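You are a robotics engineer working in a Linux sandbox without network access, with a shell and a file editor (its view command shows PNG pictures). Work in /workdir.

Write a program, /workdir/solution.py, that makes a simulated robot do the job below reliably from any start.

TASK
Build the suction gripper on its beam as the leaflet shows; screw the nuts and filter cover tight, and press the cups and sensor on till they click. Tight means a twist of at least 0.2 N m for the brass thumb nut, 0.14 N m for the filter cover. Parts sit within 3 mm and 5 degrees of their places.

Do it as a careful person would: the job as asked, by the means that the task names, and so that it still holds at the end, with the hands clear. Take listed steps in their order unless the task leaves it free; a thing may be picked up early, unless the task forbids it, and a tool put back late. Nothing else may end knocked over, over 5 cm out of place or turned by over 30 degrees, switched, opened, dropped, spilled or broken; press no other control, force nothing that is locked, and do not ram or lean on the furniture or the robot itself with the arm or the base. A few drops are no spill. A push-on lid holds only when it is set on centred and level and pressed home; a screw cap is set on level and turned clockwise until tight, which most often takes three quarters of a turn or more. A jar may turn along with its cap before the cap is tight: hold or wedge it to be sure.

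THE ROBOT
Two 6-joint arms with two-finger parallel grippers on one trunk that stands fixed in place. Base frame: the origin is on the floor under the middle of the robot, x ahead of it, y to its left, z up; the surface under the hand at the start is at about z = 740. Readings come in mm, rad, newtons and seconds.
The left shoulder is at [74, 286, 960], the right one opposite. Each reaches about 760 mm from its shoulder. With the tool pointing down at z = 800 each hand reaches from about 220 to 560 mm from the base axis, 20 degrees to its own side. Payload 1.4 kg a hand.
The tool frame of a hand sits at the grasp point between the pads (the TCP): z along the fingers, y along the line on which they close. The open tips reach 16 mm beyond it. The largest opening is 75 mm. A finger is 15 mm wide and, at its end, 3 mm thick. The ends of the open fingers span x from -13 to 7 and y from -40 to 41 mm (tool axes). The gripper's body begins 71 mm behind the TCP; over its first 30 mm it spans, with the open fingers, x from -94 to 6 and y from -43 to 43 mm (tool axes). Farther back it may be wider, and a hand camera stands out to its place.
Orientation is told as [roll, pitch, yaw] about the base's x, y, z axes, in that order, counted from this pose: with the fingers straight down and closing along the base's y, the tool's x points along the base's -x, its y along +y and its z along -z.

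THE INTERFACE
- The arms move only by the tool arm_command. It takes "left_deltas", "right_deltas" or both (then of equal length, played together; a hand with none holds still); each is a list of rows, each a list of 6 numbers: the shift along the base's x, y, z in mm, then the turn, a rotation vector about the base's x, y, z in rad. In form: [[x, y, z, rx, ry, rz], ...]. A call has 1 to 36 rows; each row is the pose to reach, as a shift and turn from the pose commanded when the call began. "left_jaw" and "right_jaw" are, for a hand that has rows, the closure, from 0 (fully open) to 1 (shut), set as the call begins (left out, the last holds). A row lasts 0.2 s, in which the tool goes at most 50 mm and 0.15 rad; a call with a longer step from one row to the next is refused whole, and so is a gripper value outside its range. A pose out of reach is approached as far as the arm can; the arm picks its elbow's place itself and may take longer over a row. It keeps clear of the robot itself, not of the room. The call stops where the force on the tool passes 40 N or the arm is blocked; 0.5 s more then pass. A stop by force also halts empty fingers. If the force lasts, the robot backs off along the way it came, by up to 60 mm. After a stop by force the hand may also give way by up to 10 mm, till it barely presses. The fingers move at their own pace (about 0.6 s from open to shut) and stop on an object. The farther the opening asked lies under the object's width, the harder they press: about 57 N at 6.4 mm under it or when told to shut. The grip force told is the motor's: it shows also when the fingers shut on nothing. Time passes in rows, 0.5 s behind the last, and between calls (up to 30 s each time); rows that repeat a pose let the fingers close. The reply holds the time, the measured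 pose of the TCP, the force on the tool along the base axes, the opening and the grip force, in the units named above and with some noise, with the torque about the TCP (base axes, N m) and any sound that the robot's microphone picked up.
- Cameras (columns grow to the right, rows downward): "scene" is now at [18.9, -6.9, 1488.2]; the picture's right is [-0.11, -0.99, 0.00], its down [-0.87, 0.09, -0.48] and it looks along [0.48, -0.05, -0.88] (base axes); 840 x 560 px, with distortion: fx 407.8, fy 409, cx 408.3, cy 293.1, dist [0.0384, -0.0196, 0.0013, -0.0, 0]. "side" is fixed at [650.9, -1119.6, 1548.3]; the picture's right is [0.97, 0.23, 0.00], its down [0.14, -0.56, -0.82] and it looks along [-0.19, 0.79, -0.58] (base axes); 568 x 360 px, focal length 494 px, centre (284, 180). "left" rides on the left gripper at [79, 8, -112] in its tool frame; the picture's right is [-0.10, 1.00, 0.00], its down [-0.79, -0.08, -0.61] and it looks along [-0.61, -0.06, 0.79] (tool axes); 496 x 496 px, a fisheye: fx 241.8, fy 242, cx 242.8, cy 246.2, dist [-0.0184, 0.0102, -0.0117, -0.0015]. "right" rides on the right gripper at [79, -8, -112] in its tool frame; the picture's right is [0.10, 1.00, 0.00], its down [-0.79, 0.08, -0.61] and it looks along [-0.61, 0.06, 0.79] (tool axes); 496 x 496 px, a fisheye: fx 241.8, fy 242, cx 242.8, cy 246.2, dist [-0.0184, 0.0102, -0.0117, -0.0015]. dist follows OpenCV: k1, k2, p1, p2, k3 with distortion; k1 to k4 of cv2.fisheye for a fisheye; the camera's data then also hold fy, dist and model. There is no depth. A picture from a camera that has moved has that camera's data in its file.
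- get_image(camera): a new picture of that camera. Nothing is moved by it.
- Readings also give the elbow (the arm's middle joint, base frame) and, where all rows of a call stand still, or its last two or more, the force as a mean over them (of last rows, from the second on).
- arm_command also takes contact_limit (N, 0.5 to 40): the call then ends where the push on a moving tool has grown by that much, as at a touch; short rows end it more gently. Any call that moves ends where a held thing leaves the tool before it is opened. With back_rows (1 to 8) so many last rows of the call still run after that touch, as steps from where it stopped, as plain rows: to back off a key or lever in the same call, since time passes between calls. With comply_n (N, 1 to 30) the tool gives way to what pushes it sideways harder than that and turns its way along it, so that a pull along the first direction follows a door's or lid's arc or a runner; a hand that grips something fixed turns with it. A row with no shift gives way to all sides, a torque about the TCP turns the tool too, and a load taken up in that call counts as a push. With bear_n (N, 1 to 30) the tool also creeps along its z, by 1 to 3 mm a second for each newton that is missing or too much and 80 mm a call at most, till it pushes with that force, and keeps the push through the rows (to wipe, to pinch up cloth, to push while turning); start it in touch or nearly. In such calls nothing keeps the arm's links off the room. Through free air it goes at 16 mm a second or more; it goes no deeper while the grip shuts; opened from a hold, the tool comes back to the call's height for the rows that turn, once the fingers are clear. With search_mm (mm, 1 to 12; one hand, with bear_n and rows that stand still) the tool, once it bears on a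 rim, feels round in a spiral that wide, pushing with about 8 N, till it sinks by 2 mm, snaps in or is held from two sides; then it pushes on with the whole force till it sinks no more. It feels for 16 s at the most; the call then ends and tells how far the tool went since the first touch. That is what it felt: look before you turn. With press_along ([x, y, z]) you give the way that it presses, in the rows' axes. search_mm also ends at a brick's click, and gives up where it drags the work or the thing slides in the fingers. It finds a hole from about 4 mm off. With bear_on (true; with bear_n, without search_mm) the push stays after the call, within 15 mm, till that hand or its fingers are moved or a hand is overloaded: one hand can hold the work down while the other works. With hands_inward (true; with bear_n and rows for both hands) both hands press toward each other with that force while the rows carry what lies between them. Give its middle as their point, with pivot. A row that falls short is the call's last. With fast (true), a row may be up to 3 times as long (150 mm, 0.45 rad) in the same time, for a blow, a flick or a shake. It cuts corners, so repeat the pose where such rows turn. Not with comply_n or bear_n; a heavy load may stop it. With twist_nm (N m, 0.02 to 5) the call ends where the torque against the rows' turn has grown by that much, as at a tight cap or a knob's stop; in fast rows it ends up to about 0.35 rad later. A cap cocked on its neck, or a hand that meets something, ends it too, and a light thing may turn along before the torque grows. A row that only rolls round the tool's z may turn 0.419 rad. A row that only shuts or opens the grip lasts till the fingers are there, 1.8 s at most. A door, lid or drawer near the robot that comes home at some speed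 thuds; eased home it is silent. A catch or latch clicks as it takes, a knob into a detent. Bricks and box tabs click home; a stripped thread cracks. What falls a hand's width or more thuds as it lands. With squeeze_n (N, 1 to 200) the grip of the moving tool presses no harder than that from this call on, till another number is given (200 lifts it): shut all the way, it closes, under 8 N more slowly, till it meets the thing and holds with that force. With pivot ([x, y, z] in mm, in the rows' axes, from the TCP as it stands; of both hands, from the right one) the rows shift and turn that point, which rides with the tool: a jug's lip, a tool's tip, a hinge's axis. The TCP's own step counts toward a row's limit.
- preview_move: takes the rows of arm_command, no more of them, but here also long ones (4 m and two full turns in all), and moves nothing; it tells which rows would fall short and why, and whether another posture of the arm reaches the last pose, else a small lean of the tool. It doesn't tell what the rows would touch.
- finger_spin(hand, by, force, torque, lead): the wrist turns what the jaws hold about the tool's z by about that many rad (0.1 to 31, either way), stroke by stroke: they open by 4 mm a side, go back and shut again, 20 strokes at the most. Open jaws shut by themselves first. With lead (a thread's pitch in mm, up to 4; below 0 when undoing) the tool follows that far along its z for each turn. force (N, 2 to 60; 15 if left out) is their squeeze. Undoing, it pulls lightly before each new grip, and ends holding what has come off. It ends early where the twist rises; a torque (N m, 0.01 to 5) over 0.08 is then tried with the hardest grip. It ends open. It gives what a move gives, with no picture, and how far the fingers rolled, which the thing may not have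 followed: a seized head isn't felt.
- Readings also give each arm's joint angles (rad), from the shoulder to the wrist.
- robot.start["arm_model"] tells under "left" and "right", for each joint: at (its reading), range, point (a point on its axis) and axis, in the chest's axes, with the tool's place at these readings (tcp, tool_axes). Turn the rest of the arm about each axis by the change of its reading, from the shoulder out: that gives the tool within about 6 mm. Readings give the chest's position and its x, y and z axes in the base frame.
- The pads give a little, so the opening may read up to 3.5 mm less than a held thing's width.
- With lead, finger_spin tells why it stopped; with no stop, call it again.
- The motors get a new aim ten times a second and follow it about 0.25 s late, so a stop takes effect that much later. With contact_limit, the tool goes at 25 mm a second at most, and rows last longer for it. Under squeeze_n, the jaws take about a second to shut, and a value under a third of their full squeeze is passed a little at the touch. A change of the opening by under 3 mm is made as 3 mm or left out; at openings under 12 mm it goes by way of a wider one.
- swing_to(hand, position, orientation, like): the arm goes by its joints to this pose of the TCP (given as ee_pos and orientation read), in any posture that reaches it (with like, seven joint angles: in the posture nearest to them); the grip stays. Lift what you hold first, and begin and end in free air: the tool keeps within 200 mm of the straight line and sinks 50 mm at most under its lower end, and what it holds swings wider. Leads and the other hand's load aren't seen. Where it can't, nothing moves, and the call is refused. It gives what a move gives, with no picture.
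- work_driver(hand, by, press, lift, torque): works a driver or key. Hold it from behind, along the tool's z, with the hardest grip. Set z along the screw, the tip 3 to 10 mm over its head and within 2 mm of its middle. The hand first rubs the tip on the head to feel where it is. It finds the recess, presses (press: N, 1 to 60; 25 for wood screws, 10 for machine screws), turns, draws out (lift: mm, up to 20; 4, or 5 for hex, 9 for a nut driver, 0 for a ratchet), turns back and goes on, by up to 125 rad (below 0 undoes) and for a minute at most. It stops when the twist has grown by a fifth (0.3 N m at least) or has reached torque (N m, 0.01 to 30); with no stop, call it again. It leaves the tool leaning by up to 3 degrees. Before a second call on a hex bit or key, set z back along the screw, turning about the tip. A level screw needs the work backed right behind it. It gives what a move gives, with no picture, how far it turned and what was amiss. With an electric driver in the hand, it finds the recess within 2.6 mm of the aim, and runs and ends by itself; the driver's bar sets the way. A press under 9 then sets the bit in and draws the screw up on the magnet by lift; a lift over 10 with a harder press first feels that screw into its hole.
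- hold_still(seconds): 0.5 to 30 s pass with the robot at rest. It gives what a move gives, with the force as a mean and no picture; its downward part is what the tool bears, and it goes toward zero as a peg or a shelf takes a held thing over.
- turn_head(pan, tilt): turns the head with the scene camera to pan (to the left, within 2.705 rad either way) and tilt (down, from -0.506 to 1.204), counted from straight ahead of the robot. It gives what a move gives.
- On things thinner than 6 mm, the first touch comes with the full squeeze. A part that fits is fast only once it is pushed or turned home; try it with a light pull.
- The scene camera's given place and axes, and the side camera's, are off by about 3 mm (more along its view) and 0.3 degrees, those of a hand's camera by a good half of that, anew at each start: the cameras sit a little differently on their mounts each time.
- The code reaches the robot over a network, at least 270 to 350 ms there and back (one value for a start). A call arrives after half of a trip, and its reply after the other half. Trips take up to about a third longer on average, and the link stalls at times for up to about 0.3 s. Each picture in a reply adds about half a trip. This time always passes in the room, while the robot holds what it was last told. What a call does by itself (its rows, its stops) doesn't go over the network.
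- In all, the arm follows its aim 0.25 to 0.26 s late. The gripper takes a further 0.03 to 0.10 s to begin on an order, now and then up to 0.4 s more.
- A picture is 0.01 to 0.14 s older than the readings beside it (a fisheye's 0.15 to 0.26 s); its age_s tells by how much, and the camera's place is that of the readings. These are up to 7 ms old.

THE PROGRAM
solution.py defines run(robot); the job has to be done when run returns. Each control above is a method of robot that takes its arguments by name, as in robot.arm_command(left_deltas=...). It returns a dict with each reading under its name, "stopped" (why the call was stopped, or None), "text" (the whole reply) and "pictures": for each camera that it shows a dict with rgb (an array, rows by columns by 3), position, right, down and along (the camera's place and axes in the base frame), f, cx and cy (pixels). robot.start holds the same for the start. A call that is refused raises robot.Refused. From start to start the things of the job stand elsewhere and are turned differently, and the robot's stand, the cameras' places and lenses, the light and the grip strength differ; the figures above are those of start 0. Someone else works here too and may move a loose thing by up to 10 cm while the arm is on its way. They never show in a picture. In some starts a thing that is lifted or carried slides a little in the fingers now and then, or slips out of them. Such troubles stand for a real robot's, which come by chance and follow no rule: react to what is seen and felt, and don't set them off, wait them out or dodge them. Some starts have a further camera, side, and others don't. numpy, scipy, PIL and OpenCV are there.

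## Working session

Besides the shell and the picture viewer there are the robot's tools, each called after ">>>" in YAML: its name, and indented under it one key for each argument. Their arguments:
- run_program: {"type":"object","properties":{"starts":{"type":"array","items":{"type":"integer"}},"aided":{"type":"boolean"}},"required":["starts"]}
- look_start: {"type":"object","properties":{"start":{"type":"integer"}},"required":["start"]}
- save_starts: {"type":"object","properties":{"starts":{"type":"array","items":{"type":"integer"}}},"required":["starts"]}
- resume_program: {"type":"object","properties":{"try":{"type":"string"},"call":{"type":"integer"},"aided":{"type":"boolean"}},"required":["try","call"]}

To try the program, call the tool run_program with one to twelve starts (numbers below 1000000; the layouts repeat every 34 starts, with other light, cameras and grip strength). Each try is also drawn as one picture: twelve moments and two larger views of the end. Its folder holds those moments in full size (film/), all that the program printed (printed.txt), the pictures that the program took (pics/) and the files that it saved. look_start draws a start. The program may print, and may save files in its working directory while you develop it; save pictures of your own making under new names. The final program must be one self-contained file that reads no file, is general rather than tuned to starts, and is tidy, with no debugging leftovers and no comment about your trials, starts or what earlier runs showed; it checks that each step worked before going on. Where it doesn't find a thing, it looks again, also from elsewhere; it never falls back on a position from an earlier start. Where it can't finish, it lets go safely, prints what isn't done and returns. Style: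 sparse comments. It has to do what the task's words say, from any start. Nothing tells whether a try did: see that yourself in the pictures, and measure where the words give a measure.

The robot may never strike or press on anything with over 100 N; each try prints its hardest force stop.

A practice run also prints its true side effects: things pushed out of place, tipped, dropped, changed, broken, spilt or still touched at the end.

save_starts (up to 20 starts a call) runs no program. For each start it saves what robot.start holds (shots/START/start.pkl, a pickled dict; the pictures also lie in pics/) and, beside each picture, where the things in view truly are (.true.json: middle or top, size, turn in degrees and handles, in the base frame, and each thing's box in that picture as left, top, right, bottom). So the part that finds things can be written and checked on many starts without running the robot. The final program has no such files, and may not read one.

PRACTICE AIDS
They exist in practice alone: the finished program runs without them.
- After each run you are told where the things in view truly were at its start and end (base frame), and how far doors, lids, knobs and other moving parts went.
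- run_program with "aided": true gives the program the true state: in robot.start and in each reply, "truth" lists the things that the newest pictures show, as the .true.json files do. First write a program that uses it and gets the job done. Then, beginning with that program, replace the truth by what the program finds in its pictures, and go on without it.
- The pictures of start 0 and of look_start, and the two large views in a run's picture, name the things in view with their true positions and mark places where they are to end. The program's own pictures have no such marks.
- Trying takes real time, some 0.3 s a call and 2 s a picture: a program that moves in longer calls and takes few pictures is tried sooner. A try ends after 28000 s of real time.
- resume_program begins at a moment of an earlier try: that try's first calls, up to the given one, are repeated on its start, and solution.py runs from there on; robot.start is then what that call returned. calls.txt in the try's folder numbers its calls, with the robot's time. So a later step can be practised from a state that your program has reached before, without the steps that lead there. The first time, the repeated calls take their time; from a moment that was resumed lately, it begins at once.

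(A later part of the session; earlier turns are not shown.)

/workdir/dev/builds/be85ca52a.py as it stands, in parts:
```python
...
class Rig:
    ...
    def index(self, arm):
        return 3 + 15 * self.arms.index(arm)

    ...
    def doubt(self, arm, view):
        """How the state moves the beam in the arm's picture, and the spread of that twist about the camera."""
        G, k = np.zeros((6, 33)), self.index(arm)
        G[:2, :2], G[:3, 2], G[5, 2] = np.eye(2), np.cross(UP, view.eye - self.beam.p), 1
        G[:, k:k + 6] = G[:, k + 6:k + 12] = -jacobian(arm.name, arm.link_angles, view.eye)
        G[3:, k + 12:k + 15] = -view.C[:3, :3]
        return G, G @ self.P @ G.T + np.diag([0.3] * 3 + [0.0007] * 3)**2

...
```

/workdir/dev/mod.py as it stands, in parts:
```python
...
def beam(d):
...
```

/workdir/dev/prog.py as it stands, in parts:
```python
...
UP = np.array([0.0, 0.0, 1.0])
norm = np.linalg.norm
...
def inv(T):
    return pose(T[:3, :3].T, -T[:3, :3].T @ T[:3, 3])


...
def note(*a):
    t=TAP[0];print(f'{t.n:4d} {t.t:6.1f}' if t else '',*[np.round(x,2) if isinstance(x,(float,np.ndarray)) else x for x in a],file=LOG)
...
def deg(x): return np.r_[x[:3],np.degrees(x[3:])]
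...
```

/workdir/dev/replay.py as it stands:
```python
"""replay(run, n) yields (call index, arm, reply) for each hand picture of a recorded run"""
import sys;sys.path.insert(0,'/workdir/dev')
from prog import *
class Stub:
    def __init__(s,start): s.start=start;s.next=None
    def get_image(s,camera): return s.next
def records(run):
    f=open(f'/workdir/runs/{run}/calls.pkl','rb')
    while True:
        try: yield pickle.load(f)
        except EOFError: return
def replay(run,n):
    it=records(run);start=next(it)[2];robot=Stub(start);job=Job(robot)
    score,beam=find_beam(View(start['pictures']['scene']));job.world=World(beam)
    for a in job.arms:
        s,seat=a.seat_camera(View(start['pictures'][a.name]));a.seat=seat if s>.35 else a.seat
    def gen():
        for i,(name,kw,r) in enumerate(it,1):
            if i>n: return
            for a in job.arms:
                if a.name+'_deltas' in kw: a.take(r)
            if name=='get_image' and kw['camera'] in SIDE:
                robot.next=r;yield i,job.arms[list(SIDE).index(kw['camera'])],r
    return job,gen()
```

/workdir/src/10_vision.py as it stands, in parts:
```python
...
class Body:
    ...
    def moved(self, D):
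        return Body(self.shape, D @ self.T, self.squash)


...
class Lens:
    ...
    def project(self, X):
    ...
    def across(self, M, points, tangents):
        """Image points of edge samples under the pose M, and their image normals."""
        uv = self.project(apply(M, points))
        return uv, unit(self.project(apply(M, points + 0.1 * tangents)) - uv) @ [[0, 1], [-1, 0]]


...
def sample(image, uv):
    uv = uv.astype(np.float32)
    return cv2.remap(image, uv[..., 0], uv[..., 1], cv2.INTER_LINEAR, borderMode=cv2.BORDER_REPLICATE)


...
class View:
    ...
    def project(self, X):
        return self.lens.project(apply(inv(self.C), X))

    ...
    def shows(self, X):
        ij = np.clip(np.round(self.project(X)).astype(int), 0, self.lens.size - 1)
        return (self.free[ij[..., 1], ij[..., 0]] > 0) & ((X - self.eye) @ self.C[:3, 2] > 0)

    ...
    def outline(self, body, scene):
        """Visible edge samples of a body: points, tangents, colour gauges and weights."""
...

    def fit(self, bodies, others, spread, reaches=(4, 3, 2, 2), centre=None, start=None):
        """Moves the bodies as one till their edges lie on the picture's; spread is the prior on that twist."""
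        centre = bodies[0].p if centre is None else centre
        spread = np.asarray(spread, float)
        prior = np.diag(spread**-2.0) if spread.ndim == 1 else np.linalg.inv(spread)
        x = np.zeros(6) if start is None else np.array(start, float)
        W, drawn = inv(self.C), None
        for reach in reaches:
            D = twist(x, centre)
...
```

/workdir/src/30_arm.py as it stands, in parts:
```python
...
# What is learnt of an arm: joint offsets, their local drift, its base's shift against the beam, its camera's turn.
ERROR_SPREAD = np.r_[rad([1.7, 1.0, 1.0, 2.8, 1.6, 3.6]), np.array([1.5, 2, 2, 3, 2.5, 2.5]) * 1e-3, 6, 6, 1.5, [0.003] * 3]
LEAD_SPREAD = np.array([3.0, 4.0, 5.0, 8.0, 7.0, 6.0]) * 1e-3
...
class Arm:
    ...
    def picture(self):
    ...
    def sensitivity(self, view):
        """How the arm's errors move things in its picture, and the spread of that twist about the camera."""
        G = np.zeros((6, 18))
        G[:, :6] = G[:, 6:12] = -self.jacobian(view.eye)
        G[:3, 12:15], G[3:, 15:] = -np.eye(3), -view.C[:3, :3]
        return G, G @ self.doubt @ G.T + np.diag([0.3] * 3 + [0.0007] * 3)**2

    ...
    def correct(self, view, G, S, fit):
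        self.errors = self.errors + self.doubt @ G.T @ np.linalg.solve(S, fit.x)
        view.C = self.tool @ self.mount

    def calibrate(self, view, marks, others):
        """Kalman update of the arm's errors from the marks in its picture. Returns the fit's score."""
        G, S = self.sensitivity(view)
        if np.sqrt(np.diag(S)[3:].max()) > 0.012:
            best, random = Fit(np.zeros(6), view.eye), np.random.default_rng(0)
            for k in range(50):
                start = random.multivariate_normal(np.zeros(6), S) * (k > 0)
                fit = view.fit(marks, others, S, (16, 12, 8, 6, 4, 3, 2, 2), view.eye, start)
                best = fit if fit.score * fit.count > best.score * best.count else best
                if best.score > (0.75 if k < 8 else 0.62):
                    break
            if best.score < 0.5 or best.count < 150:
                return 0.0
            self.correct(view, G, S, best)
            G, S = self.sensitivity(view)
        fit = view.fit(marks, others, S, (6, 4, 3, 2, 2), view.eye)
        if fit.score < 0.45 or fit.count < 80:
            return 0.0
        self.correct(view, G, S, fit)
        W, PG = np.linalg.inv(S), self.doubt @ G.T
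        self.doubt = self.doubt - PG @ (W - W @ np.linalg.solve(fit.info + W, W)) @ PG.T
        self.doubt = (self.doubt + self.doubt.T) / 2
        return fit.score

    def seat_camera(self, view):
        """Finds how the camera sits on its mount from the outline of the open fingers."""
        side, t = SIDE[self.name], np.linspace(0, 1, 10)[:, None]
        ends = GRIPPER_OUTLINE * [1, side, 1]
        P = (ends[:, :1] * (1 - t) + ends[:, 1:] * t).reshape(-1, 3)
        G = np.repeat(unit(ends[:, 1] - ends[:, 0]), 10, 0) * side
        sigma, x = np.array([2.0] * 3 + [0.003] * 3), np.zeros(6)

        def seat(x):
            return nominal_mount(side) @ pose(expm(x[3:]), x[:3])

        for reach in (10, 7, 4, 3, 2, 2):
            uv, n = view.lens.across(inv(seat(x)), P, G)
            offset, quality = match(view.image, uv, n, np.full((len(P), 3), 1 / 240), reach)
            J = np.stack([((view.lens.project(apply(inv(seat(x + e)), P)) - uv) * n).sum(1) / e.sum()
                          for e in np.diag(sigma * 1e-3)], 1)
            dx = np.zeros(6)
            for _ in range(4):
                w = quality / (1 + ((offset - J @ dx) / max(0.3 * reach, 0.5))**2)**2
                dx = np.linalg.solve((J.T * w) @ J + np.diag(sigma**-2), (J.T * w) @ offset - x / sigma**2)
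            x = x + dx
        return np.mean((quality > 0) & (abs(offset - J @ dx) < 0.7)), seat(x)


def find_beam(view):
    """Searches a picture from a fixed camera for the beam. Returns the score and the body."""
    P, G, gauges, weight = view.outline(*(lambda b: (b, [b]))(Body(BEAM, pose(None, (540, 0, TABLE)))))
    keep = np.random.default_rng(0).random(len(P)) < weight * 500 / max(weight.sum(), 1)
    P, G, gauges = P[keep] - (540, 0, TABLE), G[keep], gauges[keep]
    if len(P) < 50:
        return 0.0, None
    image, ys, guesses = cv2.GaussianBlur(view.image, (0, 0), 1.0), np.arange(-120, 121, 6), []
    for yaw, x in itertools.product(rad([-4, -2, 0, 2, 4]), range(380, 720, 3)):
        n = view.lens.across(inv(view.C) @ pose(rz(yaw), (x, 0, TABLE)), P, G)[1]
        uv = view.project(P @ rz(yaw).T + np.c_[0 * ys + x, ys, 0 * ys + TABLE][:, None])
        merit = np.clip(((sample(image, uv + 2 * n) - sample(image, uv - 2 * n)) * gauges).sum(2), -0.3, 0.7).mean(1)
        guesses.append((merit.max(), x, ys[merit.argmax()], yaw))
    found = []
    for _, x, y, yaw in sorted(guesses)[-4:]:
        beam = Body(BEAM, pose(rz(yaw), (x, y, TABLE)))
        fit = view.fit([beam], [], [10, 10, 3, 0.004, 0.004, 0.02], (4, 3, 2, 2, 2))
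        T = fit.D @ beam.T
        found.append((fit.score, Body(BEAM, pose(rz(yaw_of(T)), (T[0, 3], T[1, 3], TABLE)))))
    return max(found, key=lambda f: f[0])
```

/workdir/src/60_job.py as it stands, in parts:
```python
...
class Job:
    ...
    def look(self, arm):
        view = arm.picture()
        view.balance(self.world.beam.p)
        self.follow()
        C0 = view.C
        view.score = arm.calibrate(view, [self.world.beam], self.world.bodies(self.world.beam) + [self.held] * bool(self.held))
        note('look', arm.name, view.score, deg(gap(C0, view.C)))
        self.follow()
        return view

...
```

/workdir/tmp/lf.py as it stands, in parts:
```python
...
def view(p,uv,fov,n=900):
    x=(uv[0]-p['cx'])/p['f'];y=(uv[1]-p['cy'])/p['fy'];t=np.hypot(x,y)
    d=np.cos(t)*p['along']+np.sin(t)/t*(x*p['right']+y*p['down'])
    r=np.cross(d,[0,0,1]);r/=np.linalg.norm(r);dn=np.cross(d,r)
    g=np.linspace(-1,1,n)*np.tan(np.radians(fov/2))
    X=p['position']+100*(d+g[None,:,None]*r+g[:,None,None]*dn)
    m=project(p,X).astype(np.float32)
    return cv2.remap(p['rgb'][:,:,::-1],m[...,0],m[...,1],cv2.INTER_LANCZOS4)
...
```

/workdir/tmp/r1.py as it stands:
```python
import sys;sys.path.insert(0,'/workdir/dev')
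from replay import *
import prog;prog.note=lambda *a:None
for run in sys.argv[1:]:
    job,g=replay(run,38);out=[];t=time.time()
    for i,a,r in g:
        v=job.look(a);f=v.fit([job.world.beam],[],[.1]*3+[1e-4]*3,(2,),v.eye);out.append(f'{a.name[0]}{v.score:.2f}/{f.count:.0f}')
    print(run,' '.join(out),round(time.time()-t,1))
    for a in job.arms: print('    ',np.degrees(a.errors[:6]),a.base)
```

View /workdir/tmp/a.png

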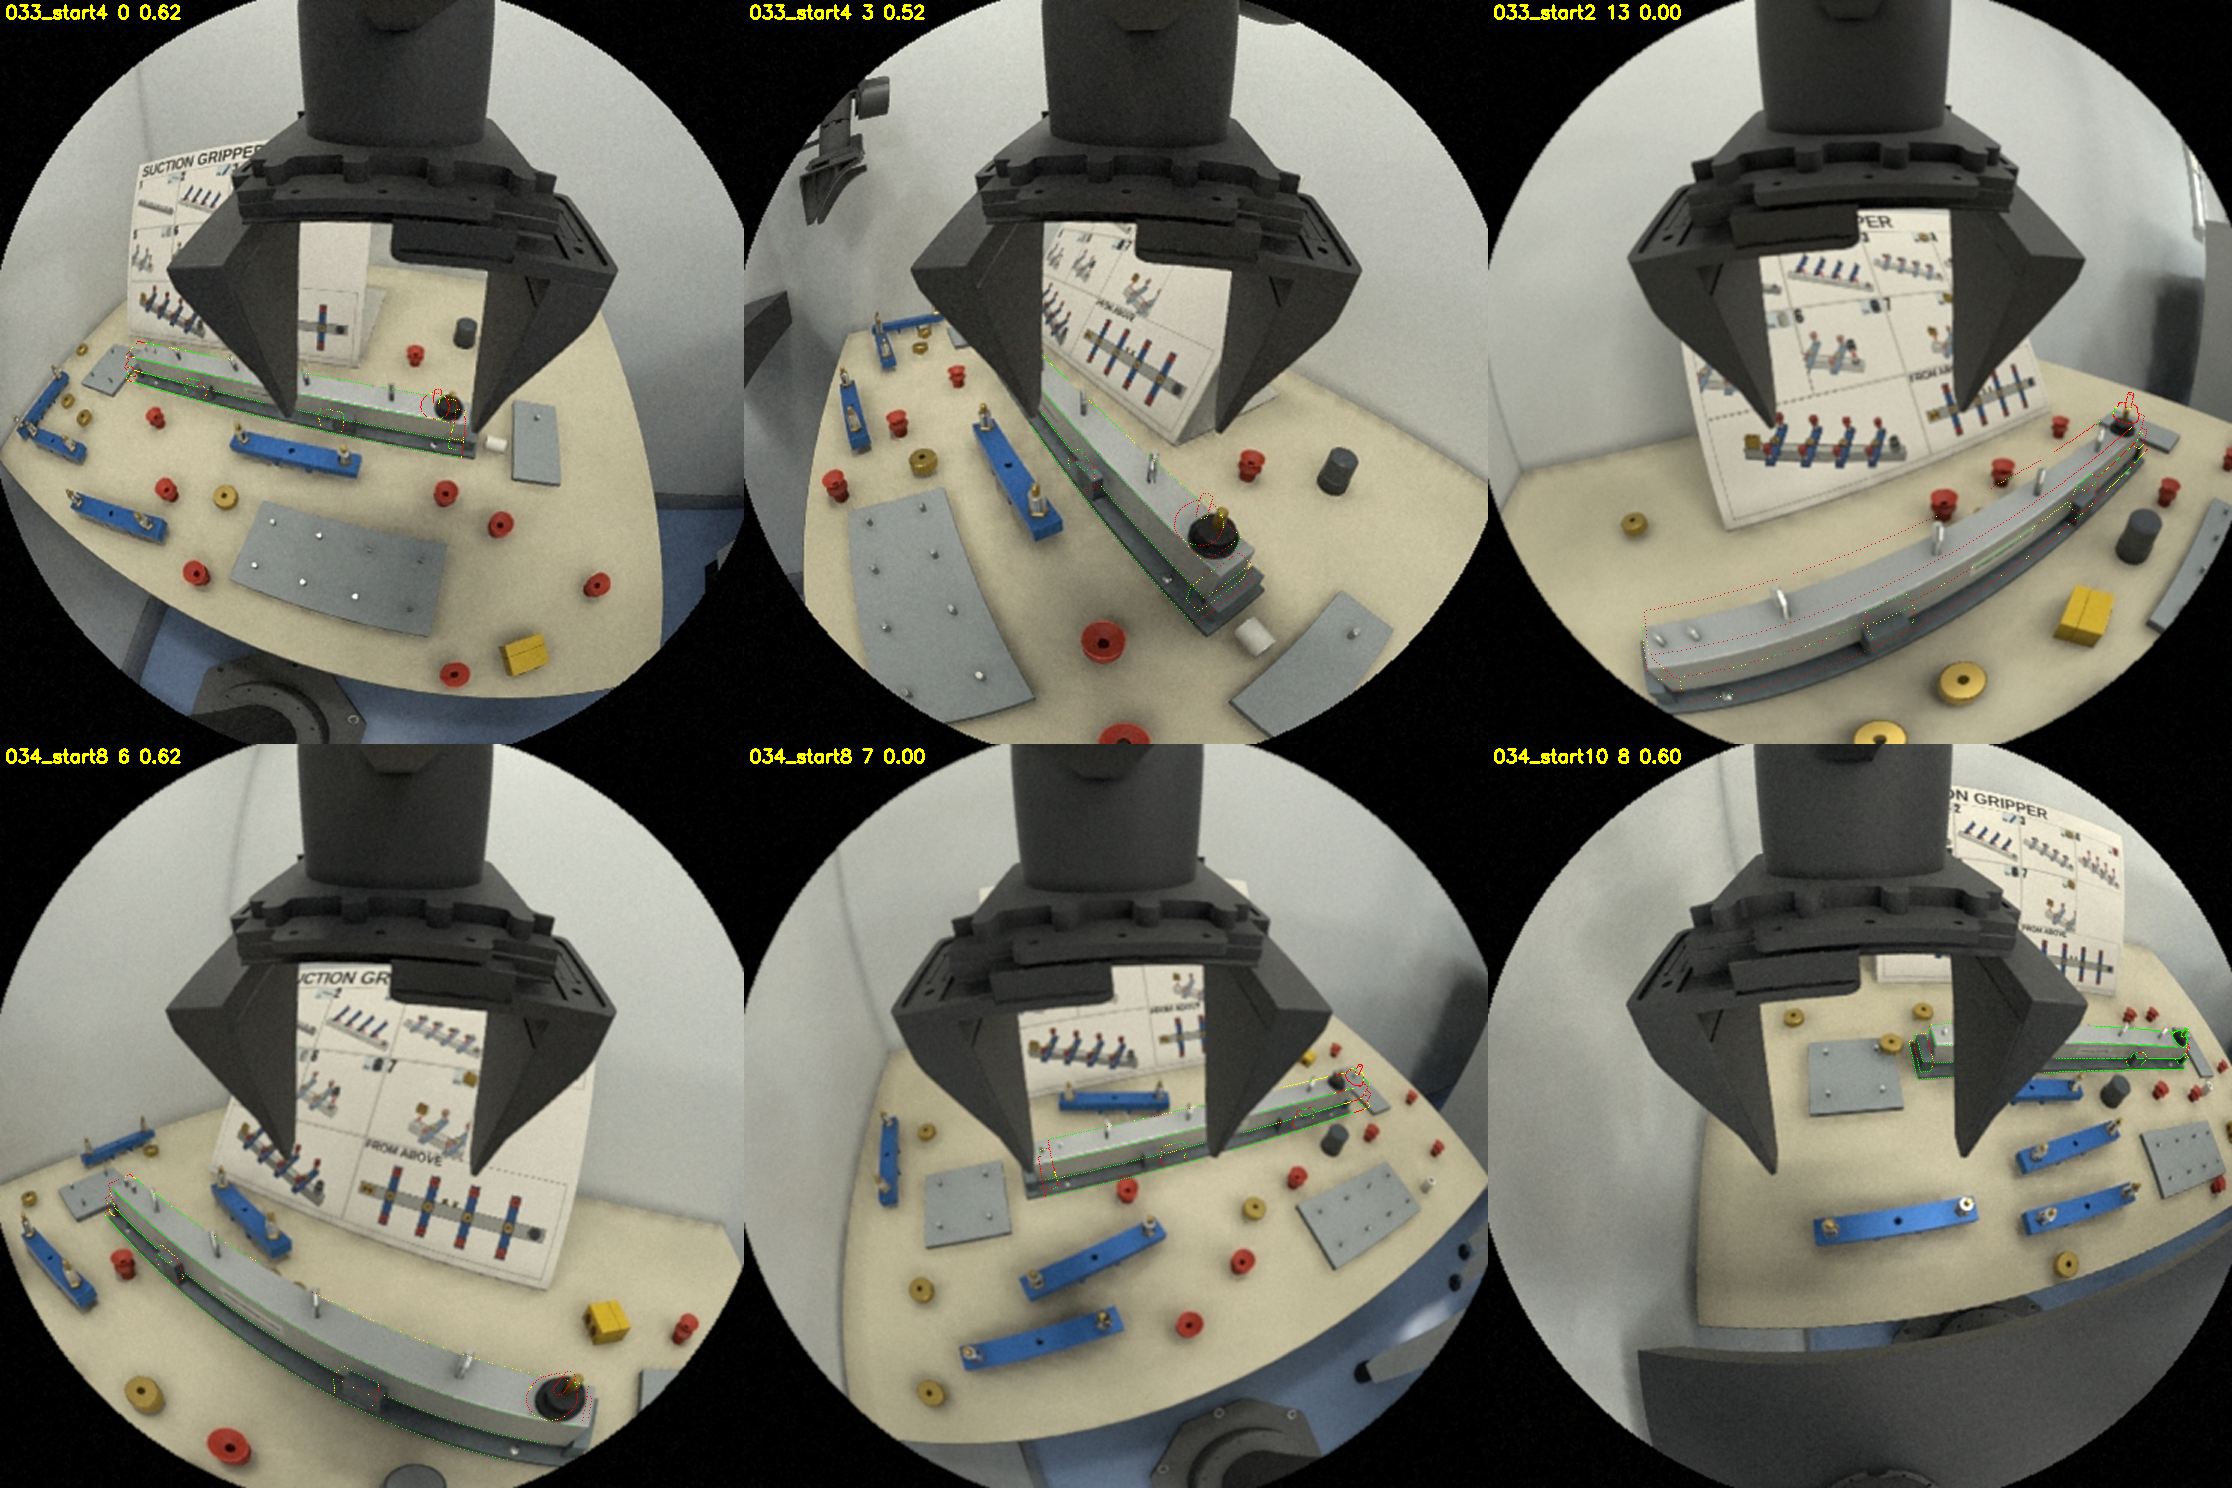

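```bash
cd /workdir; python3 - <<'E'
import re
p='src/10_vision.py';s=open(p).read()
s=s.replace('''    def fit(self, bodies, others, spread''','''    def slide(self, body, others, reach):
        """The shift along a long body's y that suits its ends and cross edges best."""
        P, G, gauges, weight = self.outline(body, [body] + others)
        way, shifts = body.T[:3, 1], np.arange(-reach, reach + 0.5, 1.0)
        P, G, gauges, weight = (a[abs(G @ way) < 0.9] for a in (P, G, gauges, weight))
        if weight.sum() < 12:
            return 0 * way
        X, n = P + shifts[:, None, None] * way, 1.3 * self.lens.across(inv(self.C), P, G)[1]
        step = ((sample(self.image, self.project(X) + n) - sample(self.image, self.project(X) - n)) * gauges).sum(2)
        return way * shifts[((np.clip(step, -0.2, 0.7) * self.shows(X)) @ weight).argmax()]

    def fit(self, bodies, others, spread''')
open(p,'w').write(s)
p='src/30_arm.py';s=open(p).read()
a=s.index('    def calibrate(self');b=s.index('    def seat_camera')
s=s[:a]+'''    def calibrate(self, view, beam, others):
        """Kalman update of the arm's errors from the beam in its picture. Returns the fit's score."""
        G, S = self.sensitivity(view)
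        fit, unsure = view.fit([beam], others, S, (6, 4, 3, 2, 2), view.eye), np.diag(S)[3:].max() > 0.012**2
        if fit.score < 0.75 and (unsure or fit.count > 150):
            more = np.diag(0.35 * ERROR_SPREAD)**2
            wide = S + G @ more @ G.T
            best = search_beam(view, beam, others, wide, fit, 50 if unsure else 10 * (fit.score < 0.45))
            note('  search', fit.score, int(fit.count), best.score, int(best.count), deg(best.x - fit.x))
            if best.score > max(fit.score + 0.07, 0.58):
                self.doubt = self.doubt + more
                self.correct(view, G, wide, best)
                G, S = self.sensitivity(view)
                fit = view.fit([beam], others, S, (4, 3, 2, 2), view.eye)
        if fit.score < (0.65 if unsure else 0.45) or fit.count < (150 if unsure else 80):
            return 0.0
        self.correct(view, G, S, fit)
        W, PG = np.linalg.inv(S), self.doubt @ G.T
        self.doubt = self.doubt - PG @ (W - W @ np.linalg.solve(fit.info + W, W)) @ PG.T
        self.doubt = (self.doubt + self.doubt.T) / 2
        return fit.score

'''+s[b:]
s=s.replace('''def find_beam(view):''','''def search_beam(view, beam, others, spread, fit, tries):
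    """Looks for a better fit of the beam: slid along its length, and from scattered starts."""
    best, random = fit, np.random.default_rng(0)
    for k in range(tries + 1):
        if k:
            start = random.multivariate_normal(np.zeros(6), spread) * (k > 1)
            fit = view.fit([beam], others, spread, (16, 12, 8, 6, 4, 3, 2, 2), view.eye, start)
        shift = view.slide(beam.moved(fit.D), others, 36) if fit.score > 0.3 else 0 * UP
        slid = view.fit([beam], others, spread, (6, 4, 3, 2, 2), view.eye, fit.x + [*shift, 0, 0, 0]) if norm(shift) > 1.5 else fit
        best = max((best, fit, slid), key=lambda f: f.score * np.sqrt(f.count))
        if best.score > 0.75:
            break
    return best


def find_beam(view):''')
open(p,'w').write(s)
p='src/60_job.py';s=open(p).read()
s=s.replace("arm.calibrate(view, [self.world.beam], ","arm.calibrate(view, self.world.beam, ")
open(p,'w').write(s)
E
python3 build.py; sed -i 's/import prog;prog.note=lambda \*a:None/import prog;N=prog.note;prog.note=lambda *a:N(*a) if "search" in a[0] else None/' tmp/r1.py; python3 tmp/r1.py 033_start{1,11,16,2,4,7} 034_start{7,0,10,8}
```

```text
   search 0.07 510 0.82 431 [ 4.    9.71 -8.55  1.78 -2.72 -5.14]
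   search 0.61 263 0.62 264 [ 4.72 -2.08  2.55  0.18  0.75  0.26]
   search 0.23 441 0.87 413 [-1.46 -8.35 -4.17 -0.58 -0.5   2.93]
033_start1 r0.86/437 r0.61/297 r0.86/415 r0.82/527 r0.84/590 r0.83/491 r0.85/754 l0.88/411 l0.84/308 l0.86/355 l0.86/443 l0.77/500 l0.79/374 l0.80/728 1.3
     [ 0.21  0.07 -0.83  1.5  -0.16 -3.1 ] [1.35 7.92 0.9 ]
     [-0.08  0.91 -1.37  5.08  0.08 -3.95] [13.49  5.86  1.01]
   search 0.21 457 0.85 483 [-0.34  3.43 -6.74  0.5  -2.66  3.06]
   search 0.58 282 0.6 266 [ 2.91 -0.07  1.24 -0.09  0.56  0.07]
033_start11 r0.86/482 r0.84/283 r0.85/296 r0.84/528 r0.82/594 r0.83/506 r0.83/752 l0.78/436 l0.58/301 l0.86/282 l0.80/444 l0.80/499 l0.83/393 l0.81/720 0.8
     [-0.24 -0.09 -0.05  1.07 -2.    0.3 ] [5.53 4.02 1.  ]
     [-1.08  0.53 -0.64  3.26 -1.86  2.23] [ 6.73 -3.92  0.69]
   search 0.52 542 0.73 517 [  3.86 -13.54   0.51   0.19   0.7    0.11]
   search 0.18 506 0.79 499 [  0.13 -14.41  -7.    -2.72  -0.55   1.75]
   search 0.74 319 0.74 319 [0. 0. 0. 0. 0. 0.]
033_start16 r0.90/540 r0.84/324 r0.87/445 r0.85/529 r0.86/590 r0.83/426 r0.84/738 l0.89/503 l0.81/330 l0.87/365 l0.85/449 l0.85/492 l0.74/319 l0.83/693 4.7
     [ 0.67  0.16 -0.97  2.47  2.19 -0.4 ] [4.15 5.46 1.21]
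     [ 0.69 -0.14 -1.08 -0.63  1.38 -3.58] [-8.29  7.2   0.93]
   search 0.22 466 0.66 502 [-5.63  4.36  1.8  -0.11  2.16  0.05]
   search 0.08 479 0.57 410 [ 2.23  9.71 -3.79  2.5   2.03 -3.95]
   search 0.11 274 0.55 260 [-3.92  9.9   1.71  0.43  3.27 -3.21]
   search 0.2 429 0.64 374 [ 0.54  5.95  0.44  0.03  1.05 -6.53]
   search 0.57 423 0.81 449 [ 1.18 13.86  2.12  0.26  0.72  0.39]
   search 0.75 326 0.75 326 [0. 0. 0. 0. 0. 0.]
   search 0.08 727 0.59 585 [ 0.17  4.68 -4.7   0.98  1.67  0.52]
033_start2 r0.88/503 r0.85/306 r0.85/400 r0.83/527 r0.82/591 r0.84/486 r0.84/740 l0.00/480 l0.00/278 l0.71/357 l0.83/443 l0.76/483 l0.75/328 l0.85/705 12.6
     [ 0.98 -1.24 -0.49 -3.56 -0.42  5.02] [-13.03   5.94  -0.42]
     [-0.18  0.05 -1.17 -0.64  0.29  0.78] [-5.66 -4.61  1.25]
   search 0.14 466 0.59 528 [-0.79  0.64  0.16 -0.27  1.39  4.62]
   search 0.34 249 0.65 272 [ 0.83 -6.45  0.66 -1.18 -0.09 -0.68]
   search 0.66 302 0.66 302 [0. 0. 0. 0. 0. 0.]
033_start4 r0.00/522 r0.84/296 r0.85/381 r0.84/530 r0.83/594 r0.84/505 r0.83/752 l0.81/459 l0.66/303 l0.85/337 l0.83/443 l0.81/500 l0.87/393 l0.85/745 6.2
     [ 0.04 -0.02 -0.48  0.94 -0.13 -0.57] [4.22 6.06 0.83]
     [-0.63 -0.41 -0.3  -1.28 -0.64  2.7 ] [-7.33  3.82  0.77]
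   search 0.73 477 0.73 477 [0. 0. 0. 0. 0. 0.]
   search 0.7 285 0.71 285 [ 1.66 -0.21 -0.97  0.08  0.1   0.08]
   search 0.68 369 0.68 369 [0. 0. 0. 0. 0. 0.]
   search 0.59 546 0.59 546 [0. 0. 0. 0. 0. 0.]
   search 0.63 539 0.63 539 [0. 0. 0. 0. 0. 0.]
   search 0.09 755 0.8 749 [ 5.48 -0.41 -1.68 -0.05 -0.17 -0.03]
   search 0.18 447 0.81 449 [ 4.19  6.59 -9.   -0.93 -2.18 -3.16]
033_start7 r0.73/477 r0.70/287 r0.68/371 r0.59/532 r0.63/582 r0.78/499 r0.82/747 l0.82/448 l0.76/296 l0.80/325 l0.78/444 l0.78/503 l0.83/391 l0.79/740 7.1
     [-0.19  0.43 -0.89  2.08  0.15  1.94] [-2.03 -1.25  1.76]
     [ 0.12 -0.09 -0.76 -1.37  0.14 -0.22] [-19.    -1.23  -0.43]
   search 0.73 481 0.73 481 [0. 0. 0. 0. 0. 0.]
   search 0.71 290 0.76 290 [ 0.99  2.13 -2.18 -0.21 -0.14 -0.09]
   search 0.74 350 0.74 350 [0. 0. 0. 0. 0. 0.]
   search 0.66 551 0.66 551 [0. 0. 0. 0. 0. 0.]
   search 0.74 547 0.74 547 [0. 0. 0. 0. 0. 0.]
   search 0.74 553 0.74 553 [0. 0. 0. 0. 0. 0.]
   search 0.04 750 0.53 588 [-6.09 -2.89 -8.84 -1.11  3.65  0.07]
   search 0.19 445 0.81 450 [  4.48   4.86 -10.22  -1.02  -2.15  -3.16]
034_start7 r0.73/476 r0.71/283 r0.74/345 r0.66/553 r0.74/549 r0.79/515 r0.76/755 r0.79/373 r0.74/549 r0.00/751 l0.82/447 l0.75/296 l0.83/328 l0.79/456 l0.79/437 l0.82/386 l0.80/719 l0.80/532 5.1
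     [-0.08  0.56 -1.26  2.45  0.33  2.12] [-1.93 -0.79  1.24]
     [ 0.21  0.29 -1.22 -1.49  0.16 -0.18] [-16.35  -2.44   1.12]
   search 0.15 459 0.81 494 [  3.93 -11.32  -4.39   0.05  -1.17   5.07]
   search 0.74 284 0.74 284 [0. 0. 0. 0. 0. 0.]
   search 0.24 455 0.76 484 [-2.88 -1.89  0.91 -1.04  1.62  1.7 ]
034_start0 r0.84/487 r0.74/278 r0.86/270 r0.82/534 r0.83/540 r0.79/505 r0.80/748 l0.84/471 l0.81/299 l0.85/333 l0.78/453 l0.79/438 l0.84/392 l0.79/720 l0.85/390 l0.83/357 1.0
     [ 0.31  0.07 -0.86 -0.7   2.14 -0.34] [-7.89 -0.28  1.12]
     [-0.33  0.33 -0.76  2.03 -1.17  5.19] [ 3.9  -2.57  0.79]
   search 0.66 474 0.88 487 [-0.56  2.48 -4.    0.94 -0.44  0.66]
   search 0.66 281 0.66 281 [0. 0. 0. 0. 0. 0.]
   search 0.16 454 0.85 432 [-2.01  0.26 -3.26 -0.67 -2.46  0.51]
   search 0.6 275 0.64 262 [ 2.76 -0.05  1.51 -0.1   0.61  0.09]
   search 0.65 291 0.72 293 [ 0.91  2.92 -0.41  0.36  0.34  0.04]
034_start10 r0.89/489 r0.66/284 r0.87/295 r0.85/560 r0.86/540 r0.82/507 r0.83/753 l0.86/435 l0.60/299 l0.85/282 l0.84/452 l0.75/425 l0.82/394 l0.82/718 r0.78/295 r0.76/288 0.9
     [-0.87  0.37 -0.33  2.61 -2.   -1.11] [8.24 2.12 0.73]
     [ 0.35  0.07 -0.05  1.02  1.31  1.24] [ 2.09 -3.83  0.89]
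   search 0.75 418 0.75 418 [0. 0. 0. 0. 0. 0.]
   search 0.61 709 0.83 702 [ 2.28 -4.73 -0.52 -0.22  0.52 -0.17]
   search 0.62 468 0.62 468 [0. 0. 0. 0. 0. 0.]
   search 0.21 313 0.52 252 [ -0.09 -15.02  -3.18   1.31   2.63   1.19]
   search 0.68 331 0.82 364 [ 0.58  4.93  1.6  -0.44  0.22 -0.55]
   search 0.56 468 0.8 450 [  1.45 -13.93   0.94  -0.3    0.48   0.02]
   search 0.75 718 0.82 716 [-0.06  5.26  0.5  -0.2   0.07 -0.07]
   search 0.67 470 0.76 486 [-0.03 -2.67  0.37 -0.51  0.07 -0.44]
   search 0.71 397 0.71 397 [0. 0. 0. 0. 0. 0.]
034_start8 r0.76/494 r0.83/293 r0.75/420 r0.79/548 r0.82/545 r0.83/483 r0.84/701 l0.00/448 l0.00/317 l0.88/357 l0.81/448 l0.78/446 l0.85/366 l0.82/717 l0.81/482 l0.81/329 l0.75/461 l0.71/395 7.2
     [-0.98 -0.83 -0.   -1.   -1.98 -0.76] [-10.3    5.71   1.68]
     [ 0.85 -0.2  -0.77 -0.05  1.38 -1.4 ] [-3.99  6.15  0.69]
```

```bash
cd /workdir; python3 - <<'E'
p='src/10_vision.py';s=open(p).read()
a=s.index('    def slide(self');b=s.index('    def fit(self, bodies')
s=s[:a]+'''    def merits(self, outline, X, width):
        """How well the picture's edges suit an outline with its points at each of the places X."""
        P, G, gauges, weight = outline
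        uv, n = self.project(X), width * self.lens.across(inv(self.C), P, G)[1]
        step = ((sample(self.image, uv + n) - sample(self.image, uv - n)) * gauges).sum(2)
        return (np.clip(step, -0.2, 0.7) * self.shows(X)) @ weight

    def slide(self, body, others, reach):
        """The shift along a long body's y that suits its ends and cross edges best."""
        outline, way = self.outline(body, [body] + others), body.T[:3, 1]
        outline, shifts = [a[abs(outline[1] @ way) < 0.9] for a in outline], np.outer(np.arange(-reach, reach + 1), way)
        return shifts[self.merits(outline, outline[0] + shifts[:, None], 1.3).argmax()] if outline[3].sum() > 12 else 0 * way

    def scatter(self, body, others, spread, centre, count):
        """The most promising of many twists drawn from the spread."""
        outline, random = self.outline(body, [body] + others), np.random.default_rng(0)
        keep = random.random(len(outline[3])) < outline[3] * 130 / max(outline[3].sum(), 1)
        if keep.sum() < 20:
            return []
        outline, x = [a[keep] for a in outline], random.multivariate_normal(np.zeros(6), spread, 2500)
        X = (outline[0] - centre) @ Rotation.from_rotvec(-x[:, 3:]).as_matrix() + (centre + x[:, :3])[:, None]
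        return x[np.argsort(-self.merits(outline, X.astype(np.float32), 1.7))[:count]]

'''+s[b:]
open(p,'w').write(s)
p='src/30_arm.py';s=open(p).read()
a=s.index('def search_beam');b=s.index('def find_beam')
s=s[:a]+'''def search_beam(view, beam, others, spread, fit, tries):
    """Looks for a better fit of the beam: slid along its length, and from scattered starts."""
    def slid(fit):
        for _ in range(2):
            shift = view.slide(beam.moved(fit.D), others, 36) if fit.score > 0.3 else 0 * UP
            if norm(shift) > 1.5:
                fit = max(fit, view.fit([beam], others, spread, (5, 4, 3, 2, 2), view.eye, fit.x + [*shift, 0, 0, 0]), key=worth)
        return fit

    def worth(fit):
        return fit.score * np.sqrt(fit.count)

    best = slid(fit)
    for start in view.scatter(beam, others, spread, view.eye, tries) if tries and best.score < 0.8 else ():
        best = max(best, slid(view.fit([beam], others, spread, (6, 5, 4, 3, 2, 2), view.eye, start)), key=worth)
        if best.score > 0.8:
            break
    return best


'''+s[b:]
s=s.replace("50 if unsure else 10 * (fit.score < 0.45)","20 if unsure else 5 * (fit.score < 0.45)")
s=s.replace("if fit.score < 0.75 and (unsure or fit.count > 150):","if unsure or (fit.score < 0.75 and fit.count > 150):")
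s=s.replace("if best.score > max(fit.score + 0.07, 0.58):","if best.score > max(fit.score + 0.07 * (not unsure), 0.58):")
s=s.replace("* 1e-3, 6, 6, 1.5, [0.003] * 3]","* 1e-3, 9, 7, 1.5, [0.003] * 3]")
open(p,'w').write(s)
E
python3 build.py; python3 tmp/r1.py 033_start{1,11,16,2,4,7} 034_start{7,0,10,8}
```

```text
   search 0.07 510 0.86 437 [ 0.38  2.85 -9.5   2.67 -3.2  -4.48]
   search 0.61 273 0.63 266 [ 4.8  -1.19  1.74  0.14  0.72  0.16]
   search 0.23 441 0.89 410 [-1.54 -6.89 -7.8  -0.79 -0.89  2.7 ]
033_start1 r0.89/437 r0.61/299 r0.86/414 r0.81/529 r0.84/585 r0.83/491 r0.85/757 l0.88/412 l0.84/309 l0.86/355 l0.86/443 l0.77/500 l0.79/374 l0.80/728 1.1
     [ 0.23  0.08 -0.84  1.52 -0.16 -3.08] [1.44 8.06 0.92]
     [-0.09  0.9  -1.32  5.14  0.11 -3.93] [14.36  6.27  0.93]
   search 0.21 457 0.85 482 [-1.83  3.55 -7.54  0.48 -2.92  3.04]
   search 0.78 435 0.87 443 [-2.18  0.8  -4.35 -0.19 -0.7  -0.08]
033_start11 r0.86/481 r0.84/283 r0.85/296 r0.83/528 r0.82/592 r0.83/506 r0.83/752 l0.87/435 l0.79/301 l0.87/281 l0.80/444 l0.79/495 l0.83/393 l0.81/720 0.9
     [-0.19  0.02 -0.18  1.19 -2.02  0.34] [5.88 4.42 1.22]
     [-1.05  0.49 -0.59  3.26 -1.87  2.26] [ 7.11 -4.12  0.66]
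   search 0.54 545 0.81 548 [  5.01 -14.74   0.46   0.3    0.83   0.25]
   search 0.18 506 0.87 502 [-2.89 -6.41 -8.62 -3.7  -1.03  1.01]
   search 0.74 318 0.74 318 [0. 0. 0. 0. 0. 0.]
033_start16 r0.90/541 r0.85/324 r0.87/445 r0.86/531 r0.86/591 r0.78/426 r0.84/738 l0.89/504 l0.81/331 l0.87/365 l0.85/450 l0.84/492 l0.74/319 l0.83/692 1.5
     [ 0.68  0.13 -0.89  2.43  2.18 -0.38] [4.37 5.56 1.16]
     [ 0.68 -0.11 -1.12 -0.61  1.38 -3.58] [-8.38  7.28  1.  ]
   search 0.21 467 0.63 460 [-3.08  4.37 -0.56  0.11  2.31  0.14]
   search 0.08 479 0.55 509 [ 1.67 -6.01 -2.83  0.46  2.38 -5.75]
   search 0.11 274 0.55 264 [-4.04  9.88  1.6   0.42  3.25 -3.21]
   search 0.19 380 0.61 349 [-1.52  2.09  3.77  0.03  1.27 -6.35]
   search 0.42 318 0.57 438 [ 0.79 11.15  5.7   0.33  1.13  0.18]
   search 0.47 315 0.57 409 [ 0.62 15.2  16.09  0.52  3.08  0.5 ]
   search 0.39 232 0.66 396 [ 0.91 23.58  9.71  1.05  1.62  0.71]
   search 0.1 703 0.6 584 [-3.1  -3.26 -2.52  1.04  1.34  0.66]
033_start2 r0.88/503 r0.85/306 r0.85/401 r0.83/527 r0.83/592 r0.84/486 r0.84/739 l0.00/480 l0.00/278 l0.00/372 l0.00/424 l0.00/449 l0.66/346 l0.85/705 11.7
     [ 0.54 -1.18 -0.55 -3.97 -0.43  4.66] [-16.86   2.11  -0.09]
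     [-0.18  0.06 -1.19 -0.66  0.3   0.78] [-5.94 -4.62  1.3 ]
   search 0.14 466 0.6 530 [-0.27 -0.48 -2.91 -0.1   1.13  4.78]
   search 0.59 264 0.72 314 [  0.57 -16.24   7.12  -0.16   0.64   0.1 ]
   search 0.66 397 0.85 369 [-0.35  1.31 -3.13 -0.2  -0.37 -0.17]
   search 0.58 538 0.84 531 [-0.2   4.81  0.31  0.03  0.01 -0.01]
   search 0.81 576 0.81 576 [0. 0. 0. 0. 0. 0.]
   search 0.82 459 0.82 459 [0. 0. 0. 0. 0. 0.]
   search 0.68 303 0.68 303 [0. 0. 0. 0. 0. 0.]
033_start4 r0.00/520 r0.00/299 r0.86/377 r0.84/532 r0.81/600 r0.84/505 r0.83/751 l0.82/459 l0.68/302 l0.85/335 l0.82/443 l0.80/500 l0.86/394 l0.85/745 3.9
     [ 0.08 -0.02 -0.48  0.97 -0.13 -0.54] [4.58 6.47 0.76]
     [-0.28 -0.49 -0.17 -1.64 -0.46  3.  ] [-8.55  1.19  0.45]
   search 0.74 477 0.74 477 [0. 0. 0. 0. 0. 0.]
   search 0.7 285 0.73 288 [ 2.8   2.54 -1.53 -0.23  0.13 -0.12]
   search 0.18 447 0.82 448 [ 2.81  6.52 -9.69 -0.92 -2.41 -3.16]
   search 0.76 298 0.78 302 [ 0.49 -0.01 -1.63 -0.09 -0.04  0.04]
   search 0.71 337 0.87 324 [-2.25  2.64  1.97  0.56 -0.06  0.42]
   search 0.69 455 0.81 443 [-0.2  -4.01 -0.63 -0.14 -0.15 -0.09]
   search 0.74 521 0.81 530 [0.88 3.49 0.76 0.11 0.31 0.06]
033_start7 r0.74/476 r0.78/279 r0.78/372 r0.76/534 r0.76/590 r0.83/500 r0.82/750 l0.82/447 l0.78/294 l0.87/326 l0.81/445 l0.82/513 l0.83/391 l0.80/741 4.8
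     [-0.38  0.12 -0.3   1.54  0.22  1.71] [-4.15 -4.57  1.94]
     [ 0.25  0.09 -1.12 -1.9   0.03 -0.12] [-20.14  -4.53   0.64]
   search 0.73 481 0.73 481 [0. 0. 0. 0. 0. 0.]
   search 0.72 288 0.74 284 [ 1.65 -0.29 -1.79  0.01 -0.07  0.18]
   search 0.04 749 0.57 600 [-6.9  -3.29 -8.83 -1.06  3.55  0.11]
   search 0.2 449 0.81 449 [ 2.7   3.92 -9.77 -0.91 -2.3  -3.04]
   search 0.75 297 0.77 301 [ 0.85 -0.52 -1.22 -0.05  0.04  0.06]
034_start7 r0.73/475 r0.79/279 r0.78/345 r0.79/555 r0.79/560 r0.83/515 r0.82/753 r0.82/373 r0.79/550 r0.00/749 l0.82/447 l0.78/294 l0.82/326 l0.79/456 l0.80/426 l0.82/387 l0.80/719 l0.80/532 5.2
     [-0.09  0.55 -1.23  2.3   0.29  2.07] [-2.77 -0.41  1.57]
     [ 0.26  0.08 -1.1  -1.87  0.05 -0.19] [-19.56  -3.89   1.38]
   search 0.15 457 0.8 490 [  2.88 -10.68  -3.    -0.04  -1.13   4.98]
   search 0.24 455 0.84 476 [-2.91  0.78 -3.84 -1.39  1.14  1.38]
   search 0.8 301 0.81 299 [ 0.63 -0.43 -0.98 -0.02  0.02  0.01]
034_start0 r0.84/487 r0.77/278 r0.86/270 r0.82/535 r0.83/540 r0.82/504 r0.80/748 l0.84/472 l0.82/298 l0.85/332 l0.80/452 l0.81/430 l0.84/392 l0.79/718 l0.85/389 l0.84/358 1.8
     [ 0.21  0.12 -0.96 -0.79  2.14 -0.47] [-9.38 -0.67  1.38]
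     [-0.33  0.31 -0.75  2.04 -1.18  5.19] [ 4.06 -2.62  0.77]
   search 0.66 474 0.88 485 [-1.08  2.96 -4.21  0.89 -0.53  0.62]
   search 0.68 284 0.68 284 [0. 0. 0. 0. 0. 0.]
   search 0.16 453 0.85 439 [-3.87  0.21 -4.32 -0.66 -2.78  0.53]
   search 0.61 288 0.63 273 [ 2.77 -0.19  1.24 -0.1   0.59  0.1 ]
   search 0.64 291 0.74 294 [ 1.19  3.11 -0.22  0.27  0.48  0.01]
034_start10 r0.89/489 r0.68/285 r0.87/296 r0.85/560 r0.86/540 r0.82/507 r0.83/753 l0.86/435 l0.61/299 l0.85/283 l0.84/453 l0.78/432 l0.82/394 l0.82/718 r0.80/296 r0.77/288 1.0
     [-0.82  0.34 -0.31  2.6  -2.03 -1.07] [8.56 2.29 0.73]
     [ 0.23  0.08 -0.09  0.91  1.3   1.08] [ 0.57 -3.83  0.8 ]
   search 0.76 482 0.82 515 [ 1.11 -2.69 -3.34  0.34 -0.2   0.29]
   search 0.62 709 0.83 701 [ 2.42 -4.35 -0.21 -0.24  0.58 -0.18]
   search 0.63 559 0.63 559 [0. 0. 0. 0. 0. 0.]
   search 0.21 312 0.5 241 [  0.28 -14.93  -2.93   1.3    2.69   1.17]
   search 0.68 331 0.7 385 [-0.38  0.31  0.62 -0.05  0.02 -0.06]
   search 0.63 464 0.81 448 [  0.97 -10.38  -0.01  -0.29   0.23  -0.07]
   search 0.78 490 0.81 482 [ 1.22  2.16 -0.76 -0.23  0.15 -0.1 ]
   search 0.71 397 0.71 397 [0. 0. 0. 0. 0. 0.]
034_start8 r0.88/493 r0.82/295 r0.77/414 r0.81/548 r0.83/547 r0.81/483 r0.84/700 l0.00/448 l0.00/317 l0.88/359 l0.81/448 l0.81/448 l0.85/367 l0.77/719 l0.78/479 l0.81/328 l0.75/465 l0.71/394 6.9
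     [-0.62 -0.6  -0.12 -1.38 -2.19 -0.69] [-11.45   9.65   1.73]
     [ 0.76 -0.06 -1.01 -0.01  1.35 -1.47] [-5.11  6.8   0.89]
```

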